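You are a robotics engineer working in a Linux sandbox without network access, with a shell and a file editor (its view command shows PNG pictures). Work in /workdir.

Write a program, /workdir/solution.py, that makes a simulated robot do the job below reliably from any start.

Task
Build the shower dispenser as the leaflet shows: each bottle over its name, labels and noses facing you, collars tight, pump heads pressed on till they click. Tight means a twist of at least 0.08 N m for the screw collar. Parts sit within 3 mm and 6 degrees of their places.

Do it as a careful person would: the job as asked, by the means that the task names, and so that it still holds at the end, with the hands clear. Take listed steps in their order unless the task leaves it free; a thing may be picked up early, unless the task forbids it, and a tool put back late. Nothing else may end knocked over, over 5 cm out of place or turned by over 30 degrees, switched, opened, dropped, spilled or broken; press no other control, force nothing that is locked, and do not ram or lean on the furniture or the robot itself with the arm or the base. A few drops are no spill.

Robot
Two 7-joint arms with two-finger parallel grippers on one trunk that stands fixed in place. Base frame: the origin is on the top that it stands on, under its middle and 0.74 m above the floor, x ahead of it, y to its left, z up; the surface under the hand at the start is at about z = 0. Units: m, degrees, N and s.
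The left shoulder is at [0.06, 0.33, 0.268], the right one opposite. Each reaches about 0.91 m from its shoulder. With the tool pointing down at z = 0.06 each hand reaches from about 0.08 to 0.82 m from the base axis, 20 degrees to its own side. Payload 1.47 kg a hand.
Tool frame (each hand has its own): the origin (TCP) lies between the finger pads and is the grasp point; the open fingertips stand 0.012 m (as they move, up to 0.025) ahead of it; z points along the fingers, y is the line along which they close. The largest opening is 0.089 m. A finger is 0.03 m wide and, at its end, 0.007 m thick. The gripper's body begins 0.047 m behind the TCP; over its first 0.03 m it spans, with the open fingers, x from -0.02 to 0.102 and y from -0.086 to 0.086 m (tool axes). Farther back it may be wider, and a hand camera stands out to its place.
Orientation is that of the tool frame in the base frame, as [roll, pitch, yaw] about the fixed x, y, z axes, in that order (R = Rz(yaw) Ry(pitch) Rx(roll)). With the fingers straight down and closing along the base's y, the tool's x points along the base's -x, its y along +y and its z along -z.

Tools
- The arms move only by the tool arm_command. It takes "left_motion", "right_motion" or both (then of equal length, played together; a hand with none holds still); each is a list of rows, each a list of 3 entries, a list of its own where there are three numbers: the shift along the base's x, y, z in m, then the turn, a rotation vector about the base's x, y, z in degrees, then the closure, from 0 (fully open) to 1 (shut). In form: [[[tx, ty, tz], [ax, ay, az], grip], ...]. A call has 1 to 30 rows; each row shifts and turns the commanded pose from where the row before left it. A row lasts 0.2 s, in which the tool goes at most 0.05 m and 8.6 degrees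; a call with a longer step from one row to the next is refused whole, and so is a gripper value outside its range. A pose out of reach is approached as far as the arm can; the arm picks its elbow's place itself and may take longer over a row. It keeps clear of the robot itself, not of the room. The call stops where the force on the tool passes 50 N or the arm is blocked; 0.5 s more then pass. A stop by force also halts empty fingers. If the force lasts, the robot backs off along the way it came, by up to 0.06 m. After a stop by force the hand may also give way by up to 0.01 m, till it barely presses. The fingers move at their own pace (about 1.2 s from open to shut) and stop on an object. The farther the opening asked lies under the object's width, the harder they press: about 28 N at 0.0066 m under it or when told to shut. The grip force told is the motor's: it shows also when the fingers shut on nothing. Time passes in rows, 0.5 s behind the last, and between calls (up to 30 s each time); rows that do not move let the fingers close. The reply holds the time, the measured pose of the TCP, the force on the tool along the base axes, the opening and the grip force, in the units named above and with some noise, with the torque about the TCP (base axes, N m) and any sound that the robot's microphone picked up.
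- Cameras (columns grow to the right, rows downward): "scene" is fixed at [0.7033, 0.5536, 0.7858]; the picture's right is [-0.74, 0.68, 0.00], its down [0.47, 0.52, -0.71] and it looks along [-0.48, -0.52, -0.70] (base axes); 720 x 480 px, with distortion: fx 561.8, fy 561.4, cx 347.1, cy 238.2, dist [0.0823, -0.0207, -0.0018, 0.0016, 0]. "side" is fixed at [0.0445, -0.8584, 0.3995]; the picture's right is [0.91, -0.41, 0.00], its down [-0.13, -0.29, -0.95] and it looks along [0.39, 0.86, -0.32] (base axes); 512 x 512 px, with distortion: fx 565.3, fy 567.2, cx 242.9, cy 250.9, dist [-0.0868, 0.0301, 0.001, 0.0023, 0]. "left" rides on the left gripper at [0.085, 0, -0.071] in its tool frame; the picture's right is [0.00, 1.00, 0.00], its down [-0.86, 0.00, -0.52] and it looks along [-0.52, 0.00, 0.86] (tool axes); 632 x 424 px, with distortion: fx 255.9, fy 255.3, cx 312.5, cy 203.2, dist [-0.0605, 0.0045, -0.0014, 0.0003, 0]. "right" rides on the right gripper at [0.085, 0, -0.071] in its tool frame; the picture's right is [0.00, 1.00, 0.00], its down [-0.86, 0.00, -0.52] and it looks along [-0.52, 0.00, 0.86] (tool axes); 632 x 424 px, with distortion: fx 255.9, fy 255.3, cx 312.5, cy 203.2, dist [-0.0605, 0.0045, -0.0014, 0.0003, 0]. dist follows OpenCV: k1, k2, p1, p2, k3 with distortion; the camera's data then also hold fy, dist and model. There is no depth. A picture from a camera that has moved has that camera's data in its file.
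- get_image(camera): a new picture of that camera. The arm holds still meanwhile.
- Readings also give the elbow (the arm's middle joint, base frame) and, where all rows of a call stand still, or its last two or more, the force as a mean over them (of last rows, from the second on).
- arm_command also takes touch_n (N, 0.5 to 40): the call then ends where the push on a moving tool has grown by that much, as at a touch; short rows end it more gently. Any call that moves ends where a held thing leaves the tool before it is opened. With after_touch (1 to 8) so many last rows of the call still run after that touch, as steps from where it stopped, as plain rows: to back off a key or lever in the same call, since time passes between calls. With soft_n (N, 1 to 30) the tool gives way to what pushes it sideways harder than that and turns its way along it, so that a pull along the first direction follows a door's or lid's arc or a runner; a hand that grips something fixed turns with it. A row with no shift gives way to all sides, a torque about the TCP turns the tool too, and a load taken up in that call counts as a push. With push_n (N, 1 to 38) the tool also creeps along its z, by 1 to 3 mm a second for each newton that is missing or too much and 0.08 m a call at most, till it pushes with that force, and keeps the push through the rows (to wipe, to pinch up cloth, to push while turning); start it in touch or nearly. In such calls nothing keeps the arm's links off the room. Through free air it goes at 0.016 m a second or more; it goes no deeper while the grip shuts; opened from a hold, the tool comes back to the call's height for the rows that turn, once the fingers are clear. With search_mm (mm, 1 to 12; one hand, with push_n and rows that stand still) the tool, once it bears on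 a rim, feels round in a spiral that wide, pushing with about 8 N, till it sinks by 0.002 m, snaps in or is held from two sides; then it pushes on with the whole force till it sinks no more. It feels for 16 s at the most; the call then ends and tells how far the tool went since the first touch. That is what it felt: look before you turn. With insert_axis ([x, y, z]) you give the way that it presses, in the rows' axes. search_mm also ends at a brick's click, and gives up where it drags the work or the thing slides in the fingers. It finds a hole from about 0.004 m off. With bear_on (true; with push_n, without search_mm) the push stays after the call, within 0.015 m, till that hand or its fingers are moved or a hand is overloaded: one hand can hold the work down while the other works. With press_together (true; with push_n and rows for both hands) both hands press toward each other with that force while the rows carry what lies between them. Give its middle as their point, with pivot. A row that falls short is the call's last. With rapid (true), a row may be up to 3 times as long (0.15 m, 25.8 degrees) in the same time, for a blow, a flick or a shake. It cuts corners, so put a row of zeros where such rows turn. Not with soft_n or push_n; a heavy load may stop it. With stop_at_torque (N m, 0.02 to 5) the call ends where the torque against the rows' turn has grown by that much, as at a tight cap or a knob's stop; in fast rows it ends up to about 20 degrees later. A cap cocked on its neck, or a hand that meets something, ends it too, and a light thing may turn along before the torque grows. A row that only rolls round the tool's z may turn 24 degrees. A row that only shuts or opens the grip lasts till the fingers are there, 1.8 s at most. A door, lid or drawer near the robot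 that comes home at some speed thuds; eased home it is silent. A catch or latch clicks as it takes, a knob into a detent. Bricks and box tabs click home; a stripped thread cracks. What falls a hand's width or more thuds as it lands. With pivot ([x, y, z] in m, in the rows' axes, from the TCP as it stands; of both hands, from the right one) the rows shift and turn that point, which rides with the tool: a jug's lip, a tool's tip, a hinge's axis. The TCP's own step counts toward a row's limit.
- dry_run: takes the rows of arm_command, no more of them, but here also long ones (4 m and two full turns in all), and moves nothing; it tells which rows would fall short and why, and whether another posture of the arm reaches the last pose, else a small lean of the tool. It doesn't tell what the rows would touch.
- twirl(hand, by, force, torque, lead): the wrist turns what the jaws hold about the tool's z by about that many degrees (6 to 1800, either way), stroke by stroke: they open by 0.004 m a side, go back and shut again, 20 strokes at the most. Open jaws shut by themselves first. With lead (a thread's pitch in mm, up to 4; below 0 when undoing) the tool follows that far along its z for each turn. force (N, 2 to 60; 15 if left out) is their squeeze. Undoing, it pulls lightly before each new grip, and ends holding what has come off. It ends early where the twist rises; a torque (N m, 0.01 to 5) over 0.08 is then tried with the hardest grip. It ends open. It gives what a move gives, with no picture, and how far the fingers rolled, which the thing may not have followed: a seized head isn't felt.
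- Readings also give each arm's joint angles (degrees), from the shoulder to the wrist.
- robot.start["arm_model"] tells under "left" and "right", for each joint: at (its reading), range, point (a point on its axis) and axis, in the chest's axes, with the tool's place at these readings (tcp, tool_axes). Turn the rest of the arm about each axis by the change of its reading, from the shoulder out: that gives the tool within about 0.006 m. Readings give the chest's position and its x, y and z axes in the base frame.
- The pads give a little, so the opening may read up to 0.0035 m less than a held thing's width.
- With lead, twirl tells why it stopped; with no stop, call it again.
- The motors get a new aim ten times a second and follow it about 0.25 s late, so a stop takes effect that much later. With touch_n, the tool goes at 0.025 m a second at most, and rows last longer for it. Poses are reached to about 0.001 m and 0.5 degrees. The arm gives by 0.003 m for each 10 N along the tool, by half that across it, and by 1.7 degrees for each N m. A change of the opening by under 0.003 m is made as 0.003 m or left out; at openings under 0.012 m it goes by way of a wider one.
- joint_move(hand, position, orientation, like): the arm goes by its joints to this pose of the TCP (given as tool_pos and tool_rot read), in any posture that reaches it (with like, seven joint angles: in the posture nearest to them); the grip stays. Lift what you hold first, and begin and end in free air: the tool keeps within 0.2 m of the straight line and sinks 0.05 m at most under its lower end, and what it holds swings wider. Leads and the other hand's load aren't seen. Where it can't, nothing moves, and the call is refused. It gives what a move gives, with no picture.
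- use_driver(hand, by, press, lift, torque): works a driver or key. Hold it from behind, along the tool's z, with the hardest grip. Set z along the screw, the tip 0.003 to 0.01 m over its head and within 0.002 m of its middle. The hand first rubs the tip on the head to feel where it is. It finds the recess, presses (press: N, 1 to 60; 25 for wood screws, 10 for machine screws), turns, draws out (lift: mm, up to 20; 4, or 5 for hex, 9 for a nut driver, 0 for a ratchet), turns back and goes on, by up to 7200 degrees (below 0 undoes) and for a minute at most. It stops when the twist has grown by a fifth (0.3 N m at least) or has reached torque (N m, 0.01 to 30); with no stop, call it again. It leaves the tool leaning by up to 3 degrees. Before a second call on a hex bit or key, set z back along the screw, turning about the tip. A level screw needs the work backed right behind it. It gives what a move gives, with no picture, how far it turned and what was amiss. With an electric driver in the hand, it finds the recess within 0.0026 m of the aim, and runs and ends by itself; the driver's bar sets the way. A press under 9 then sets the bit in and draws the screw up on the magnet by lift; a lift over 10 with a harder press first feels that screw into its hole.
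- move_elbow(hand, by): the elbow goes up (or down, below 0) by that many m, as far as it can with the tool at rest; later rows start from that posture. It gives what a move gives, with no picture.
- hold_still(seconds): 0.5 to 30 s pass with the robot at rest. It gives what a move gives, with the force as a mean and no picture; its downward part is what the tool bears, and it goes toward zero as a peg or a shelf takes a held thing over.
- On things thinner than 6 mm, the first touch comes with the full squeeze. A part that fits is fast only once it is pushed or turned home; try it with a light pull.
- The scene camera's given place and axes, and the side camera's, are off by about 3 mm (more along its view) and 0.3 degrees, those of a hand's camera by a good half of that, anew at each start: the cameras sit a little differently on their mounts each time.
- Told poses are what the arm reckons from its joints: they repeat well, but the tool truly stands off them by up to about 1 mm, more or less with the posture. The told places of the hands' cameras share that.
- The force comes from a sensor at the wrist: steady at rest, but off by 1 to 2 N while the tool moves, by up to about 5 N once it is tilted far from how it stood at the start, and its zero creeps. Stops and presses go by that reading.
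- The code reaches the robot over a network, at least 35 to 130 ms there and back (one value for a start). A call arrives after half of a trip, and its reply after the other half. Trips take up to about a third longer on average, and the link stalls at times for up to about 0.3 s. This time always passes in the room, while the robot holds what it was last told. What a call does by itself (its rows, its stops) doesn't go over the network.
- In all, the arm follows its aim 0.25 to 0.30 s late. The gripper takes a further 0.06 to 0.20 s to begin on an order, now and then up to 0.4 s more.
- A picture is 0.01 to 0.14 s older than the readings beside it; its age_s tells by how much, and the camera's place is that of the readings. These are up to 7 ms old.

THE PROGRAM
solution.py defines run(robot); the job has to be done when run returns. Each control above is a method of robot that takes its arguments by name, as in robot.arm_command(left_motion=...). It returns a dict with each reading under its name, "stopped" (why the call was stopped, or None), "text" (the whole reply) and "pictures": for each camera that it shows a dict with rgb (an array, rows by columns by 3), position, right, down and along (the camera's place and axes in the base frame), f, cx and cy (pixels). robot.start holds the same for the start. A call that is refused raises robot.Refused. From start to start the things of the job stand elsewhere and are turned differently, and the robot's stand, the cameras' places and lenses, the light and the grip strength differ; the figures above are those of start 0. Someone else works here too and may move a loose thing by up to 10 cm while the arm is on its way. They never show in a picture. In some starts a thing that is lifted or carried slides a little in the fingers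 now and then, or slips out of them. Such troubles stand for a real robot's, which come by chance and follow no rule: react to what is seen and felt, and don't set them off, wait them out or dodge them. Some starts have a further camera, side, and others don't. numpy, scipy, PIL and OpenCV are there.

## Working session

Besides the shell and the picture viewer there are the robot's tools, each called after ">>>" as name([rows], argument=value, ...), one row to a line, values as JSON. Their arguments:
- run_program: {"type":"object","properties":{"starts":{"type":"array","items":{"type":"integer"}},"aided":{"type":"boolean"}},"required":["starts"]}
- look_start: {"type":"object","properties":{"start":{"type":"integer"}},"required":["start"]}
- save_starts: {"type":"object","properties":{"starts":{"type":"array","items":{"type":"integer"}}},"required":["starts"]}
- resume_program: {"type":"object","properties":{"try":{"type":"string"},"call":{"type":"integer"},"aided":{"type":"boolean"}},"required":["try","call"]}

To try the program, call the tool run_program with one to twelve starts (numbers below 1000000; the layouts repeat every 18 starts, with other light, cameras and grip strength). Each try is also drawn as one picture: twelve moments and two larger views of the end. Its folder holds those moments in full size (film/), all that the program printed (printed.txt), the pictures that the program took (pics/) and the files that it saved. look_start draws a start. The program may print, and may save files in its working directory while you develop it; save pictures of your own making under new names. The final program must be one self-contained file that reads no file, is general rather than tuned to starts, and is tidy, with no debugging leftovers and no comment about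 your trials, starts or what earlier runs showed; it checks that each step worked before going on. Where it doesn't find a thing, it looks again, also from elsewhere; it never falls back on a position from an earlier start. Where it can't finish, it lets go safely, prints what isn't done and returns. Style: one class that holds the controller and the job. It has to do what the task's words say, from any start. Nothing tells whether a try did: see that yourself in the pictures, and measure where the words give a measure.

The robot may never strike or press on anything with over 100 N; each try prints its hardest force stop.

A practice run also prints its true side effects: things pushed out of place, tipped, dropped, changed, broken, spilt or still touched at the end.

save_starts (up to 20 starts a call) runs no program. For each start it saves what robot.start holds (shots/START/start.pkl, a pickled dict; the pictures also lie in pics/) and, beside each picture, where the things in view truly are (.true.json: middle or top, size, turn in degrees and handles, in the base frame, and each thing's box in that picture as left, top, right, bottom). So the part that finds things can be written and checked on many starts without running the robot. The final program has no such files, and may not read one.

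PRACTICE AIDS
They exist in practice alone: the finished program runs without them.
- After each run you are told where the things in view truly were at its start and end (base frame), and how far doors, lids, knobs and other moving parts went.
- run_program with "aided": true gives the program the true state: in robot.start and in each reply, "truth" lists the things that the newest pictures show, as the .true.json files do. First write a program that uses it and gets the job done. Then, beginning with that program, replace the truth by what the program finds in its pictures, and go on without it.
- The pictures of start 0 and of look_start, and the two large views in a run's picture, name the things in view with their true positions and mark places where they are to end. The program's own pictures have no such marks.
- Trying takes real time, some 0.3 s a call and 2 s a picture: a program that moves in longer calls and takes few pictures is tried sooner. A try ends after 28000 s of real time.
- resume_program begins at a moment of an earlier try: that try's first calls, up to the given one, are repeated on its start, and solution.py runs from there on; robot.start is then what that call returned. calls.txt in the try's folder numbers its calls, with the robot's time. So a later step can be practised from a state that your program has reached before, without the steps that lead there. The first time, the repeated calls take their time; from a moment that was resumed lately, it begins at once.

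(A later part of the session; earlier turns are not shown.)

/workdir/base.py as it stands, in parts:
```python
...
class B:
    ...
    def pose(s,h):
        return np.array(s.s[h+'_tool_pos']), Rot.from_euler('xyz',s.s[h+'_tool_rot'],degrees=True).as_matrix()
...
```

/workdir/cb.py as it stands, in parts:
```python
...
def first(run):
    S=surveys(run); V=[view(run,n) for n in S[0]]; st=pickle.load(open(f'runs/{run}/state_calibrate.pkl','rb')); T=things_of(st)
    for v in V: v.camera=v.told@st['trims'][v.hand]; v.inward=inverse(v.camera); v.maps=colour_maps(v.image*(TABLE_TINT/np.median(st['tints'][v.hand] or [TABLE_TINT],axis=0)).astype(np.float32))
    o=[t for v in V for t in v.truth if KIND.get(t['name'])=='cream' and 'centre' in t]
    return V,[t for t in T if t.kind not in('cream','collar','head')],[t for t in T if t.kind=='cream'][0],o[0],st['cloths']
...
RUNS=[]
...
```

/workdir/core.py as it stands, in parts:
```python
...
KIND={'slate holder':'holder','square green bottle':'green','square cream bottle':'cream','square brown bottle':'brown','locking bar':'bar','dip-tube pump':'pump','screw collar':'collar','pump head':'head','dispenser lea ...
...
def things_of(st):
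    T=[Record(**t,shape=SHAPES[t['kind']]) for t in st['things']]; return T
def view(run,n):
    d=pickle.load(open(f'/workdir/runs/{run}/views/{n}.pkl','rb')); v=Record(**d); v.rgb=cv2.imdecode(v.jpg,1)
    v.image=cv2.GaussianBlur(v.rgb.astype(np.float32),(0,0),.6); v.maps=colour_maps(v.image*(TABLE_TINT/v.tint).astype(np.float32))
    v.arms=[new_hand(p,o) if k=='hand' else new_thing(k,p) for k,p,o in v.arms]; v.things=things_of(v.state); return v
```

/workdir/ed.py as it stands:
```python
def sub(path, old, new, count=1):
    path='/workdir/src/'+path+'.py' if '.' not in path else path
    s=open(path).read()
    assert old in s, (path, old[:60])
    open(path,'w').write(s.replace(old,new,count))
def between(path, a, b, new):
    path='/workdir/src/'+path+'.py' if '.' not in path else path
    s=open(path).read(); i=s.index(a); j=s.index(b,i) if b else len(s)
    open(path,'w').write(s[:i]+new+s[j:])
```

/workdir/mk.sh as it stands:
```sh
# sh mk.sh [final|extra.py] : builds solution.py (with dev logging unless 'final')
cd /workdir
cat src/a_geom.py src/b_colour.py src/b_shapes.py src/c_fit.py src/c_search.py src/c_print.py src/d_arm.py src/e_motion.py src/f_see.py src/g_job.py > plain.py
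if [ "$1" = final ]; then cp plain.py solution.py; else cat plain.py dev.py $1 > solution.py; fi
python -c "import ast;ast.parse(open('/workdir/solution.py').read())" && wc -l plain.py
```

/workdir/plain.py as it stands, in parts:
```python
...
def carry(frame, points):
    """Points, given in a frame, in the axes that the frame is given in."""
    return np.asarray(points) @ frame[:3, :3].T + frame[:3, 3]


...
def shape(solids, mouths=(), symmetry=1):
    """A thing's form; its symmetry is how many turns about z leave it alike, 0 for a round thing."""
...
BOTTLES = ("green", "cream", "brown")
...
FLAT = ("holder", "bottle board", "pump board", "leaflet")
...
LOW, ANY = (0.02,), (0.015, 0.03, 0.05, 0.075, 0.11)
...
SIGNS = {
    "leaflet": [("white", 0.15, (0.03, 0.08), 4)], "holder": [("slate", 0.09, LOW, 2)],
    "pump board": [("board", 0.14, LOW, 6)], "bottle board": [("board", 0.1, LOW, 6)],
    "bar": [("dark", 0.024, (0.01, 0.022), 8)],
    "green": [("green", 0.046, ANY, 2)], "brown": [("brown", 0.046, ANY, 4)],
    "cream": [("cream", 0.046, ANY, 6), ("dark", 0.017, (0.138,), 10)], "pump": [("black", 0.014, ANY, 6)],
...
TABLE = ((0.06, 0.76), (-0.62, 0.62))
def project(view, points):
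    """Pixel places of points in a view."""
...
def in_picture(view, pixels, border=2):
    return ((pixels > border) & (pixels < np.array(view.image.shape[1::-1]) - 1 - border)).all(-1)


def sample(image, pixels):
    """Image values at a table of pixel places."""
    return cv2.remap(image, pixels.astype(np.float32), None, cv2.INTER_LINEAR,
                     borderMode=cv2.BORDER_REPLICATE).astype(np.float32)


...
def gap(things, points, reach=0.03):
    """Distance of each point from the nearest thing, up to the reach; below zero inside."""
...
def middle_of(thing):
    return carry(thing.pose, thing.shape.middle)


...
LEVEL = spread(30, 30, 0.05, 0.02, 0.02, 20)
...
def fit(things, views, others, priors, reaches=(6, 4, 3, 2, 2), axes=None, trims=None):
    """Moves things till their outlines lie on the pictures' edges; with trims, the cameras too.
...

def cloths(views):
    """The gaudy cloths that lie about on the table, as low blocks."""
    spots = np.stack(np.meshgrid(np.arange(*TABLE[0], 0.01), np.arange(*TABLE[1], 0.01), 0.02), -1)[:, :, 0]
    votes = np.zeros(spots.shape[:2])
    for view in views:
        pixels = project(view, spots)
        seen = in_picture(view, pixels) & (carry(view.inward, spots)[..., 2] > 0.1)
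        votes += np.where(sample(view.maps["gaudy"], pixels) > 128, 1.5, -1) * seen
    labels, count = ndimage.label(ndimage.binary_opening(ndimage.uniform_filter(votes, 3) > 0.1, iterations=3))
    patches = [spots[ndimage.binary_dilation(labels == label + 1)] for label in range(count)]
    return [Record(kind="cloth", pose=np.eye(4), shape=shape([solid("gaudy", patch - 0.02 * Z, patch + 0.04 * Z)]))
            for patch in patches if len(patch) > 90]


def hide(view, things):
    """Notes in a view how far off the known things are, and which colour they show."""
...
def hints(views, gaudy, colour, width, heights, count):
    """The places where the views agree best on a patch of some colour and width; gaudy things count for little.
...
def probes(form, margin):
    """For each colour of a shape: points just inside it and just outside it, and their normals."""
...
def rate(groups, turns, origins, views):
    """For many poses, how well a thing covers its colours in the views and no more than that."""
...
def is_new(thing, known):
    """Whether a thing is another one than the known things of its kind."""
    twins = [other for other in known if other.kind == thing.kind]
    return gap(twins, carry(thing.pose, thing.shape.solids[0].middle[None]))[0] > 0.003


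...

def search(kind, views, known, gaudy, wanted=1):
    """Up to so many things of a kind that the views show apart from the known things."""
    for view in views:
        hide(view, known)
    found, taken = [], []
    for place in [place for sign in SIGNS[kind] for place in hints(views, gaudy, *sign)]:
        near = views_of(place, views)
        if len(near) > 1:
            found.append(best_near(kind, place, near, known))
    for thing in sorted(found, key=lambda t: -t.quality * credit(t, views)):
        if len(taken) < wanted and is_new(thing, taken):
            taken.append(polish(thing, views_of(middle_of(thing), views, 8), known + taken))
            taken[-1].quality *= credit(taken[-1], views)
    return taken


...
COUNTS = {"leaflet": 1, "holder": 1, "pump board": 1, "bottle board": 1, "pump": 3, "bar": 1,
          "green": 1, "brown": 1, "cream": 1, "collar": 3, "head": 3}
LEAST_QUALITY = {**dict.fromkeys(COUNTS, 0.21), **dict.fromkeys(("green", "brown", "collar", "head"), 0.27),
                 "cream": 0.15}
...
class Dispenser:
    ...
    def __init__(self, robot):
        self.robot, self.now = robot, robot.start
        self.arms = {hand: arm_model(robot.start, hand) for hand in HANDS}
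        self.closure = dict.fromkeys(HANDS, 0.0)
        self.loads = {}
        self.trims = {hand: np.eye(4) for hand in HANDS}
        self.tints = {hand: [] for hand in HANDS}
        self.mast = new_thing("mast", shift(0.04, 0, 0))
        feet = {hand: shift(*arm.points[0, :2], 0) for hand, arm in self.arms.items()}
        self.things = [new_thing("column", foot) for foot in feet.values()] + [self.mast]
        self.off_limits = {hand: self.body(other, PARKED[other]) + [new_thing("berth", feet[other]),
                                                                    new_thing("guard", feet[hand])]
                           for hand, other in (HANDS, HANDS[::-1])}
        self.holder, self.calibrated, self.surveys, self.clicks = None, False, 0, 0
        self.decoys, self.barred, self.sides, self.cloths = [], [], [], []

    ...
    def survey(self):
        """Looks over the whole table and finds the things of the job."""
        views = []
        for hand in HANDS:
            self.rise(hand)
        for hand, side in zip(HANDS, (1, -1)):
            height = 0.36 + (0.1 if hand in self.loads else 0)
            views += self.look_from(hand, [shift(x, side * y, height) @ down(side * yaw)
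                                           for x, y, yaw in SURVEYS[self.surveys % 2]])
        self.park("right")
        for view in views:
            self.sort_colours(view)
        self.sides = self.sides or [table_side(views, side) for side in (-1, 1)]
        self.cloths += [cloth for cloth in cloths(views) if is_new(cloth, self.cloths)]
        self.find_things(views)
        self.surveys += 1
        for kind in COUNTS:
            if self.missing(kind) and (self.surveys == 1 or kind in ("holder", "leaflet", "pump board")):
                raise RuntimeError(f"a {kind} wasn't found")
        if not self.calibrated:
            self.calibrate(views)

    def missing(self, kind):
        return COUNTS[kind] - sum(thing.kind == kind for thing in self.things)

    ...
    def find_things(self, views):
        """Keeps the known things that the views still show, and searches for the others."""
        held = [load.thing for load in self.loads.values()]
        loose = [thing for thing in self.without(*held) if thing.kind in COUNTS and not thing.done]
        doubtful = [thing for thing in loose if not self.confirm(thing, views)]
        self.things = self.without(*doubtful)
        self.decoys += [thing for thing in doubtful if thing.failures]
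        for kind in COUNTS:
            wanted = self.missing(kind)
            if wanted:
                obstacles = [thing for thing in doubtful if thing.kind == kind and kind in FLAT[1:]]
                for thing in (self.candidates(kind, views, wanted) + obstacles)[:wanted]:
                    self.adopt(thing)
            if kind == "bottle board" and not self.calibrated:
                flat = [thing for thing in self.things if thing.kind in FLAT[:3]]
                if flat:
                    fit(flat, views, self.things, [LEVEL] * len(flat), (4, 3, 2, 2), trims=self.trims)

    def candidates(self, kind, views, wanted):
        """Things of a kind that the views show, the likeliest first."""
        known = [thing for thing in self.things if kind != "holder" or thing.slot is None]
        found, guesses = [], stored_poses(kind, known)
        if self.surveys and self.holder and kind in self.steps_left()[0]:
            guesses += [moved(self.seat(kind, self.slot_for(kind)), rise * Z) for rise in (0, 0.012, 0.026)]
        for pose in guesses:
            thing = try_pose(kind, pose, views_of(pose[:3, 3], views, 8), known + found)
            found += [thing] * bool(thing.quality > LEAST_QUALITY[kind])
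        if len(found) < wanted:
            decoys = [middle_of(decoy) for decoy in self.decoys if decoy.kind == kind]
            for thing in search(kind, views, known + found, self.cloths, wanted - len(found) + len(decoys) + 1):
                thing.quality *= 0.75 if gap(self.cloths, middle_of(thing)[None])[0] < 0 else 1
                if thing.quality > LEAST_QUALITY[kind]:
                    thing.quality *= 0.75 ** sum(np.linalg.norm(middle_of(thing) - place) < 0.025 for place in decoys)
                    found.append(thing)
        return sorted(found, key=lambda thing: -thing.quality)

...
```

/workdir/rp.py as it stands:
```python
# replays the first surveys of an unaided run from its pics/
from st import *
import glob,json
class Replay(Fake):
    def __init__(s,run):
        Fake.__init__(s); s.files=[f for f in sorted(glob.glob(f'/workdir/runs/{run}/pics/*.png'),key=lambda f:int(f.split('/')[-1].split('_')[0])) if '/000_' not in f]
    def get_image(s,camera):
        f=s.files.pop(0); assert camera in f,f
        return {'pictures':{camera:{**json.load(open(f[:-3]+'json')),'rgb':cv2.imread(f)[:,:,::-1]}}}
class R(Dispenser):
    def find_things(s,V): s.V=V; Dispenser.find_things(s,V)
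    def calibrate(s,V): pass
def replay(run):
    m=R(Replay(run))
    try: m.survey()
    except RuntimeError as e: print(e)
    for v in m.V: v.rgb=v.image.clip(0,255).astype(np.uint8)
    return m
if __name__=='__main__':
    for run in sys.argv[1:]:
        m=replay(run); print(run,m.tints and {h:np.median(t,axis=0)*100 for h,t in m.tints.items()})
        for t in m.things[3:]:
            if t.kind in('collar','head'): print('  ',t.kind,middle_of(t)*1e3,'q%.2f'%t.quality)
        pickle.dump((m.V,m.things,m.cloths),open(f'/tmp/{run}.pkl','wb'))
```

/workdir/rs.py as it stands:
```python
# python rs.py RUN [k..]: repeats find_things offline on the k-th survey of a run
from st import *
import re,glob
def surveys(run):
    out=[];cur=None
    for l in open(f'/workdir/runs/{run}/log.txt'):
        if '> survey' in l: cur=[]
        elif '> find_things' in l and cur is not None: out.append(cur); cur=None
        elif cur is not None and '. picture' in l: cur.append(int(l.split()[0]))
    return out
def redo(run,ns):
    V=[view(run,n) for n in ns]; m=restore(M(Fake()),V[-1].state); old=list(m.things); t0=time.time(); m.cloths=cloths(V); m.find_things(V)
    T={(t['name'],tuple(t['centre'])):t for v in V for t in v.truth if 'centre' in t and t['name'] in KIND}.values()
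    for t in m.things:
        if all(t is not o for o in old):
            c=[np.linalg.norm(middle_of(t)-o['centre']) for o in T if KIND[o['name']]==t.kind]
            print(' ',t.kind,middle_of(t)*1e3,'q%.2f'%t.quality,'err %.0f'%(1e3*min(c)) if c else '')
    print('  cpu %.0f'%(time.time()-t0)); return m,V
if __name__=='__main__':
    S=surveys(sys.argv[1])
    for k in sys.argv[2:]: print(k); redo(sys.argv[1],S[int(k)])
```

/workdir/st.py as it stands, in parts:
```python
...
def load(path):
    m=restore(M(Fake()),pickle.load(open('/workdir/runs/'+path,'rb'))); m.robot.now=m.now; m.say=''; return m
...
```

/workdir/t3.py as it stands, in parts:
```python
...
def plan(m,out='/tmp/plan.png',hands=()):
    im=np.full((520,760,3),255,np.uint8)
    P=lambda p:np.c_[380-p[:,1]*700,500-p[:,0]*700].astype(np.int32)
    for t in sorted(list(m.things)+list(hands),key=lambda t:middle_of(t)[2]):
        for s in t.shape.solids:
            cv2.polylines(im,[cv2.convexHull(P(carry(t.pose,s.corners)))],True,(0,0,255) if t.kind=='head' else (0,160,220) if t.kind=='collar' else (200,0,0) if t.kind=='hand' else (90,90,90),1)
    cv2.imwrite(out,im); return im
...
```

View /tmp/plan.png

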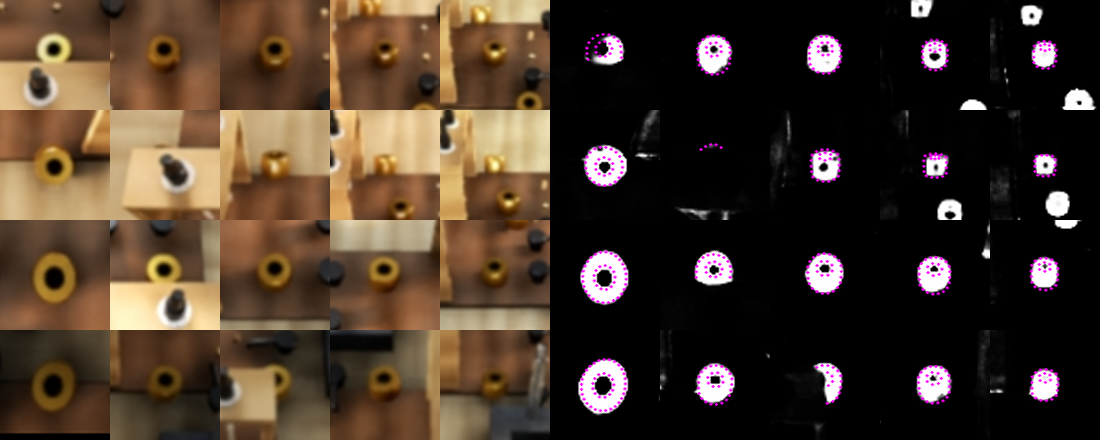

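```bash
cd /workdir && cat > ta.py <<'E'
from cb import *
ims=[]
for run in ('030_start204','030_start207','030_start208','030_start200'):
    V,T,G=pickle.load(open(f'/tmp/{run}.pkl','rb')); K=[t for t in T if t.kind not in('collar','head')]
    print(run,[np.round(np.r_[c.shape.corners.min(0)[:2],c.shape.corners.max(0)[:2]]*100).astype(int).tolist() for c in G])
    for v in V: hide(v,K)
    print('  ',[np.round(p*1e3).astype(int).tolist() for p in hints(V,G,'gold',.032,ANY,9)])
    spots=np.stack(np.meshgrid(np.arange(*TABLE[0],0.003),np.arange(*TABLE[1],0.003),0.02),-1)[:,:,0]; S=[];votes=0
    for v in V:
        px=project(v,spots); seen=in_picture(v,px)&(carry(v.inward,spots)[...,2]>.1); S.append(np.where(seen[...,None],sample(v.image,px),np.nan)); votes=votes+np.where(sample(v.maps['gaudy'],px)>128,1.5,-1)*seen
    im=np.nan_to_num(np.nanmedian(S,0))[:,:,::-1].astype(np.uint8).copy()
    cv2.drawContours(im,cv2.findContours((ndimage.uniform_filter(votes,9)>.1).astype(np.uint8),cv2.RETR_LIST,cv2.CHAIN_APPROX_NONE)[0],-1,(255,0,255),1)
    ims.append(im)
cv2.imwrite('/tmp/plan.png',np.hstack(ims))
E
python ta.py
```

```text
030_start204 [[49, -62, 67, -35], [34, -45, 48, -31], [55, 28, 68, 48]]
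   [[324, -224, 15], [522, -260, 110], [510, -320, 110], [642, -410, 15], [546, -278, 110], [660, -434, 30], [522, -212, 110], [336, -200, 30], [510, -350, 75]]
030_start207 [[49, -58, 66, -36], [34, -41, 49, -24], [54, 28, 67, 48]]
   [[342, -380, 15], [276, -410, 15], [660, -560, 30], [546, -266, 110], [606, -356, 110], [282, -368, 50], [510, -338, 110], [534, -236, 110], [666, -530, 30]]
030_start208 [[44, -62, 60, -41], [29, -40, 42, -26], [49, 20, 66, 43]]
   [[216, -320, 15], [312, -482, 15], [486, -302, 110], [324, -458, 30], [588, -458, 15], [486, -272, 110], [564, -434, 110], [630, -494, 15], [462, -368, 110]]
030_start200 [[40, -56, 59, -32], [44, 33, 62, 53]]
   [[264, -356, 15], [276, -218, 15], [276, -278, 15], [576, -392, 15], [450, -236, 110], [276, -254, 50], [270, -314, 50], [540, -356, 15], [288, -218, 75]]
```

View /tmp/plan.png

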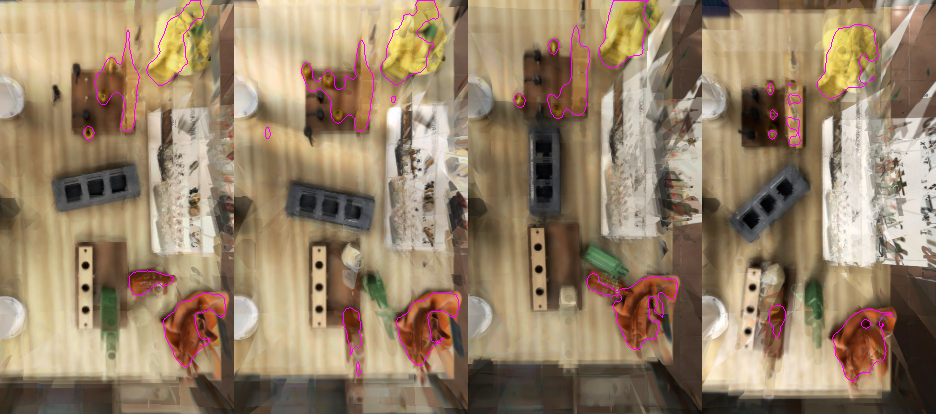

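```bash
cd /workdir && grep -l "wasn't found" runs/02[2-8]*/printed.txt | while read f; do echo $f $(grep "wasn't found" $f | head -3); done; grep -n "^def gap" -A16 src/a_geom.py; cat > ta.py <<'E'
from ed import *
sub('c_search','''def cloths(views):
    """The gaudy cloths that lie about on the table, as low blocks."""''','''def cloths(views, known):
    """The gaudy cloths that lie about on the table beside the known things, as low blocks."""''')
sub('c_search','''    labels, count = ndimage.label(ndimage.binary_opening(ndimage.uniform_filter(votes, 3) > 0.1, iterations=3))
''','''    beside = gap(known, spots.reshape(-1, 3)).reshape(votes.shape) > 0.02
    gaudy = ndimage.binary_opening(beside & (ndimage.uniform_filter(votes, 3) > 0.1), iterations=3)
    labels, count = ndimage.label(gaudy)
''')
sub('c_search','''def search(kind, views, known, gaudy, wanted=1):
    """Up to so many things of a kind that the views show apart from the known things."""''','''def search(kind, views, known, gaudy, wanted=1, effort=1):
    """Up to so many things of a kind that the views show apart from the known things."""''')
sub('c_search','''    for place in [place for sign in SIGNS[kind] for place in hints(views, gaudy, *sign)]:''','''    for place in [place for *sign, count in SIGNS[kind] for place in hints(views, gaudy, *sign, effort * count)]:''')
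sub('f_see','''        self.cloths += [cloth for cloth in cloths(views) if is_new(cloth, self.cloths)]
        self.find_things(views)
        self.surveys += 1
''','''        self.find_things(views)
        self.cloths += [cloth for cloth in cloths(views, self.things) if is_new(cloth, self.cloths)]
        self.surveys += 1
        self.effort = min(self.effort + 1, 4) if any(map(self.missing, COUNTS)) else 1
''')
sub('f_see','''            decoys = [middle_of(decoy) for decoy in self.decoys if decoy.kind == kind]
            for thing in search(kind, views, known + found, self.cloths, wanted - len(found) + len(decoys) + 1):
                thing.quality *= 0.75 if gap(self.cloths, middle_of(thing)[None])[0] < 0 else 1
''','''            decoys, gaudy = [middle_of(decoy) for decoy in self.decoys if decoy.kind == kind], cloths(views, known)
            for thing in search(kind, views, known + found, gaudy, wanted - len(found) + len(decoys) + 1, self.effort):
                thing.quality *= 0.75 if gap(gaudy, middle_of(thing)[None])[0] < 0 else 1
''')
sub('e_motion','''        self.holder, self.calibrated, self.surveys, self.clicks = None, False, 0, 0
''','''        self.holder, self.calibrated, self.surveys, self.effort, self.clicks = None, False, 0, 1, 0
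''')
E
python ta.py; sed -i 's/cloths(V)/cloths(V,m.things)/' rs.py nf.py; sh mk.sh; awk 'length>120' src/*.py; export OMP_NUM_THREADS=1; (python rp.py 030_start204 > /tmp/a 2>&1 &); python rp.py 030_start207 030_start208; cat /tmp/a
```

```text
runs/022_start113/printed.txt Trouble: a cream wasn't found.
2137 plain.py
030_start207 {'left': array([119. , 102.9,  78.1], dtype=float32), 'right': array([113.3, 103.9,  82.9], dtype=float32)}
   collar [ 275.7 -409.    19.4] q0.60
   collar [ 369.9 -276.2   19.1] q0.56
   collar [ 341.4 -379.9   19.2] q0.50
   head [ 302.4 -276.5   18. ] q0.53
   head [ 284.8 -212.     9.4] q0.49
   head [ 320.2 -346.4   20. ] q0.34
030_start208 {'left': array([118.1, 103.6,  78.4], dtype=float32), 'right': array([111.2, 103.3,  85.4], dtype=float32)}
   collar [ 211.8 -321.6   15.8] q0.57
   collar [ 315.1 -486.5   14.8] q0.56
   collar [ 325.6 -285.9   18.7] q0.49
   head [ 251.4 -451.5   17.3] q0.43
   head [ 252.3 -379.9   17.3] q0.41
   head [ 273.4 -288.2    8.8] q0.36
030_start204 {'left': array([117.4, 105.1,  77.5], dtype=float32), 'right': array([117.9, 103.1,  79. ], dtype=float32)}
   collar [ 324.3 -223.8   15.8] q0.58
   collar [ 369.5 -330.    18.6] q0.47
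   collar [ 390.9 -431.7   16.6] q0.46
   head [ 220.2 -343.2   10.9] q0.50
   head [ 302.3 -275.4   18. ] q0.50
   head [ 288.8 -395.6   18.5] q0.43
```

```bash
cd /workdir && cat > ta.py <<'E'
from cb import *
import rp
def rack(V):
    spots=np.stack(np.meshgrid(np.arange(*TABLE[0],0.01),np.arange(*TABLE[1],0.01),0.02),-1)[:,:,0]; votes=0
    for v in V:
        px=project(v,spots); seen=in_picture(v,px)&(carry(v.inward,spots)[...,2]>.1); votes=votes+np.where(sample(v.maps['gaudy'],px)>128,1.5,-1)*seen
    g=(ndimage.uniform_filter(votes,3)>.1)&(spots[...,0]<.47)&(spots[...,1]<-.1)&(spots[...,1]>-.42)
    return int(g.sum()),len(cloths(V,[])),int(np.mean([v.image.mean() for v in V[5:]]))
print([(r[9:],)+rack(first(r)[0]) for r in RUNS[:36]])
rp.R.find_things=lambda s,V:setattr(s,'V',V)
print([(n,)+rack(rp.replay(f'030_start{n}').V) for n in range(200,212)])
E
python ta.py | grep -v "wasn't"
```

```text
[('181', 157, 2, 133), ('180', 126, 2, 109), ('179', 90, 2, 137), ('178', 215, 2, 107), ('177', 171, 2, 137), ('176', 90, 2, 144), ('175', 101, 2, 122), ('174', 74, 2, 134), ('173', 173, 2, 132), ('172', 83, 2, 119), ('171', 100, 2, 125), ('170', 92, 2, 144), ('169', 206, 2, 137), ('168', 107, 2, 130), ('167', 97, 2, 129), ('166', 63, 2, 130), ('165', 173, 2, 147), ('164', 139, 2, 118), ('163', 170, 2, 114), ('162', 127, 2, 115), ('161', 107, 2, 131), ('160', 224, 2, 120), ('159', 183, 2, 122), ('149', 103, 2, 137), ('158', 104, 2, 132), ('157', 65, 2, 128), ('156', 92, 2, 121), ('155', 169, 2, 116), ('154', 82, 2, 134), ('153', 102, 2, 112), ('152', 95, 2, 127), ('151', 179, 2, 124), ('150', 113, 2, 120), ('144', 162, 2, 97), ('141', 183, 2, 133), ('148', 74, 2, 138)]
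[(200, 106, 2, 120), (201, 176, 2, 136), (202, 66, 2, 145), (203, 98, 2, 123), (204, 172, 3, 118), (205, 203, 2, 117), (206, 101, 2, 132), (207, 225, 3, 127), (208, 137, 3, 93), (209, 164, 2, 143), (210, 73, 2, 130), (211, 68, 2, 127)]
```

```bash
cd /workdir && cat > reg.py <<'E'
# first-survey regression over recorded aided runs
from cb import *
import rp
for run in RUNS[int(sys.argv[1])::2]:
    try: m=rp.replay(run)
    except Exception as e: print(run,'EXC',repr(e)[:80],flush=True); continue
    T={(t['name'],tuple(t['centre'])):t for n in surveys(run)[0] for t in pickle.load(open(f'runs/{run}/views/{n}.pkl','rb'))['truth'] if 'centre' in t and t['name'] in KIND}.values(); s=''
    for t in m.things:
        c=[np.linalg.norm(middle_of(t)-o['centre']) for o in T if KIND[o['name']]==t.kind]
        if c and min(c)>.012: s+=' %s:%.0f q%.2f'%(t.kind,1e3*min(c),t.quality)
    print(run[9:],'c%d'%len(m.cloths),s,end='; ',flush=True)
E
grep -n "exec\|plain" core.py | head -3; sh mk.sh final; cp solution.py final_v2.py; export OMP_NUM_THREADS=1; (nohup python reg.py 0 > /tmp/r0.txt 2>&1 &); (nohup python reg.py 1 > /tmp/r1.txt 2>&1 &); sleep 575; cat /tmp/r0.txt /tmp/r1.txt
```

```text
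1:exec(open('/workdir/plain.py').read())
2137 plain.py
181 c2 ; 179 c2 ; 177 c2 ; 175 c2 ; 173 c2  head:31 q0.47; 171 c2 ; 180 c2 ; 178 c2  head:32 q0.43; a leaflet wasn't found
176 c2  cream:528 q0.26; 174 c2 ; 172 c2 ; 170 c2 ; 
```

```bash
cd /workdir && cat > ta.py <<'E'
from ed import *
sub('f_see','''        self.cloths += [cloth for cloth in cloths(views, self.things) if is_new(cloth, self.cloths)]
''','')
sub('f_see','''kind in ("holder", "leaflet", "pump board")):''','''kind in LANDMARKS):''')
sub('f_see','''            if kind == "bottle board" and not self.calibrated:
                flat = [thing for thing in self.things if thing.kind in FLAT[:3]]
                if flat:
                    fit(flat, views, self.things, [LEVEL] * len(flat), (4, 3, 2, 2), trims=self.trims)
''','''            if kind in LANDMARKS and self.missing(kind):
                return
            if kind == "bottle board" and not self.calibrated:
                flat = [thing for thing in self.things if thing.kind in FLAT[:3]]
                fit(flat, views, self.things, [LEVEL] * len(flat), (4, 3, 2, 2), trims=self.trims)
        self.cloths += [cloth for cloth in cloths(views, self.things) if is_new(cloth, self.cloths)]
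''')
sub('e_motion','''LEAST_QUALITY = {''','''# Without these, the small things can't be told from their patterns.
LANDMARKS = ("leaflet", "holder", "pump board")
LEAST_QUALITY = {''')
E
python ta.py; cat > tb.py <<'E'
# colour cover of bottles in study views
from cb import *
out={k:[] for k in BOTTLES}
for run in RUNS:
    start=None; ns=sorted(int(x.split('/')[-1][:-4]) for x in glob.glob(f'runs/{run}/views/*.pkl'))
    for l in open(f'runs/{run}/log.txt'):
        if '> study' in l: start=int(l.split()[0])
        g=re.search(r'< study cpu\d+ (cream) .* q([\d.]+)',l)
        if not g: continue
        end=int(l.split()[0]); nxt=[n for n in ns if n>end]
        T=things_of(pickle.load(open(f'runs/{run}/views/{nxt[0]}.pkl','rb'))['state']); p=[t for t in T if t.kind==g[1]]
        if not p: continue
        p=p[0]; K=[t for t in T if t is not p]; V=[view(run,n) for n in ns if start<n<=end][:3]
        for v in V: hide(v,K)
        out[g[1]].append((round(float(rate(probes(p.shape,.007),p.pose[None,:3,:3],p.pose[None,:3,3],V)[0]),2),float(g[2]),run[9:]))
print(sorted(out['cream'])[:14],len(out['cream'])); print(sorted(out['cream'],key=lambda r:r[1])[:8])
E
python tb.py; cat /tmp/r0.txt /tmp/r1.txt
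```

```text
[(0.02, 0.16, '178'), (0.17, 0.39, '130'), (0.19, 0.24, '176'), (0.19, 0.31, '164'), (0.2, 0.26, '142'), (0.2, 0.29, '129'), (0.21, 0.27, '130'), (0.22, 0.23, '171'), (0.22, 0.3, '159'), (0.22, 0.32, '113'), (0.22, 0.32, '177'), (0.23, 0.21, '141'), (0.23, 0.29, '133'), (0.23, 0.34, '121')] 73
[(0.02, 0.16, '178'), (0.23, 0.21, '141'), (0.22, 0.23, '171'), (0.19, 0.24, '176'), (0.2, 0.26, '142'), (0.21, 0.27, '130'), (0.27, 0.28, '125'), (0.29, 0.29, '143')]
181 c2 ; 179 c2 ; 177 c2 ; 175 c2 ; 173 c2  head:31 q0.47; 171 c2 ; 180 c2 ; 178 c2  head:32 q0.43; a leaflet wasn't found
176 c2  cream:528 q0.26; 174 c2 ; 172 c2 ; 170 c2 ; 
```

```bash
cd /workdir && sh mk.sh final; awk 'length>120' solution.py; cp solution.py final_v2.py; diff final_v1.py final_v2.py | grep '^[<>]' | cut -c1-140; sleep 500; cat /tmp/r0.txt; echo; cat /tmp/r1.txt
```

```text
2140 plain.py
< def cloths(views):
<     """The gaudy cloths that lie about on the table, as low blocks."""
> def cloths(views, known):
>     """The gaudy cloths that lie about on the table beside the known things, as low blocks."""
<     labels, count = ndimage.label(ndimage.binary_opening(ndimage.uniform_filter(votes, 3) > 0.1, iterations=3))
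>     beside = gap(known, spots.reshape(-1, 3)).reshape(votes.shape) > 0.02
>     gaudy = ndimage.binary_opening(beside & (ndimage.uniform_filter(votes, 3) > 0.1), iterations=3)
>     labels, count = ndimage.label(gaudy)
< def search(kind, views, known, gaudy, wanted=1):
> def search(kind, views, known, gaudy, wanted=1, effort=1):
<     for place in [place for sign in SIGNS[kind] for place in hints(views, gaudy, *sign)]:
>     for place in [place for *sign, count in SIGNS[kind] for place in hints(views, gaudy, *sign, effort * count)]:
> # Without these, the small things can't be told from their patterns.
> LANDMARKS = ("leaflet", "holder", "pump board")
<         self.holder, self.calibrated, self.surveys, self.clicks = None, False, 0, 0
>         self.holder, self.calibrated, self.surveys, self.effort, self.clicks = None, False, 0, 1, 0
<         self.cloths += [cloth for cloth in cloths(views) if is_new(cloth, self.cloths)]
>         self.effort = min(self.effort + 1, 4) if any(map(self.missing, COUNTS)) else 1
<             if self.missing(kind) and (self.surveys == 1 or kind in ("holder", "leaflet", "pump board")):
>             if self.missing(kind) and (self.surveys == 1 or kind in LANDMARKS):
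>             if kind in LANDMARKS and self.missing(kind):
>                 return
<                 if flat:
<                     fit(flat, views, self.things, [LEVEL] * len(flat), (4, 3, 2, 2), trims=self.trims)
>                 fit(flat, views, self.things, [LEVEL] * len(flat), (4, 3, 2, 2), trims=self.trims)
>         self.cloths += [cloth for cloth in cloths(views, self.things) if is_new(cloth, self.cloths)]
<             decoys = [middle_of(decoy) for decoy in self.decoys if decoy.kind == kind]
<             for thing in search(kind, views, known + found, self.cloths, wanted - len(found) + len(decoys) + 1):
<                 thing.quality *= 0.75 if gap(self.cloths, middle_of(thing)[None])[0] < 0 else 1
>             decoys, gaudy = [middle_of(decoy) for decoy in self.decoys if decoy.kind == kind], cloths(views, known)
>             for thing in search(kind, views, known + found, gaudy, wanted - len(found) + len(decoys) + 1, self.effort):
>                 thing.quality *= 0.75 if gap(gaudy, middle_of(thing)[None])[0] < 0 else 1
181 c2 ; 179 c2 ; 177 c2 ; 175 c2 ; 173 c2  head:31 q0.47; 171 c2 ; 169 c2 ; 167 c2 ; 165 c2  head:29 q0.39; 163 c2 ; 161 c2 ; 159 c2 ; 
180 c2 ; 178 c2  head:32 q0.43; a leaflet wasn't found
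176 c2  cream:528 q0.26; 174 c2 ; 172 c2 ; 170 c2 ; 168 c2 ; 166 c2 ; 164 c2 ; 162 c2 ; 160 c2  head:29 q0.46 head:31 q0.35; 149 c2  head:25 q0.33; 
```

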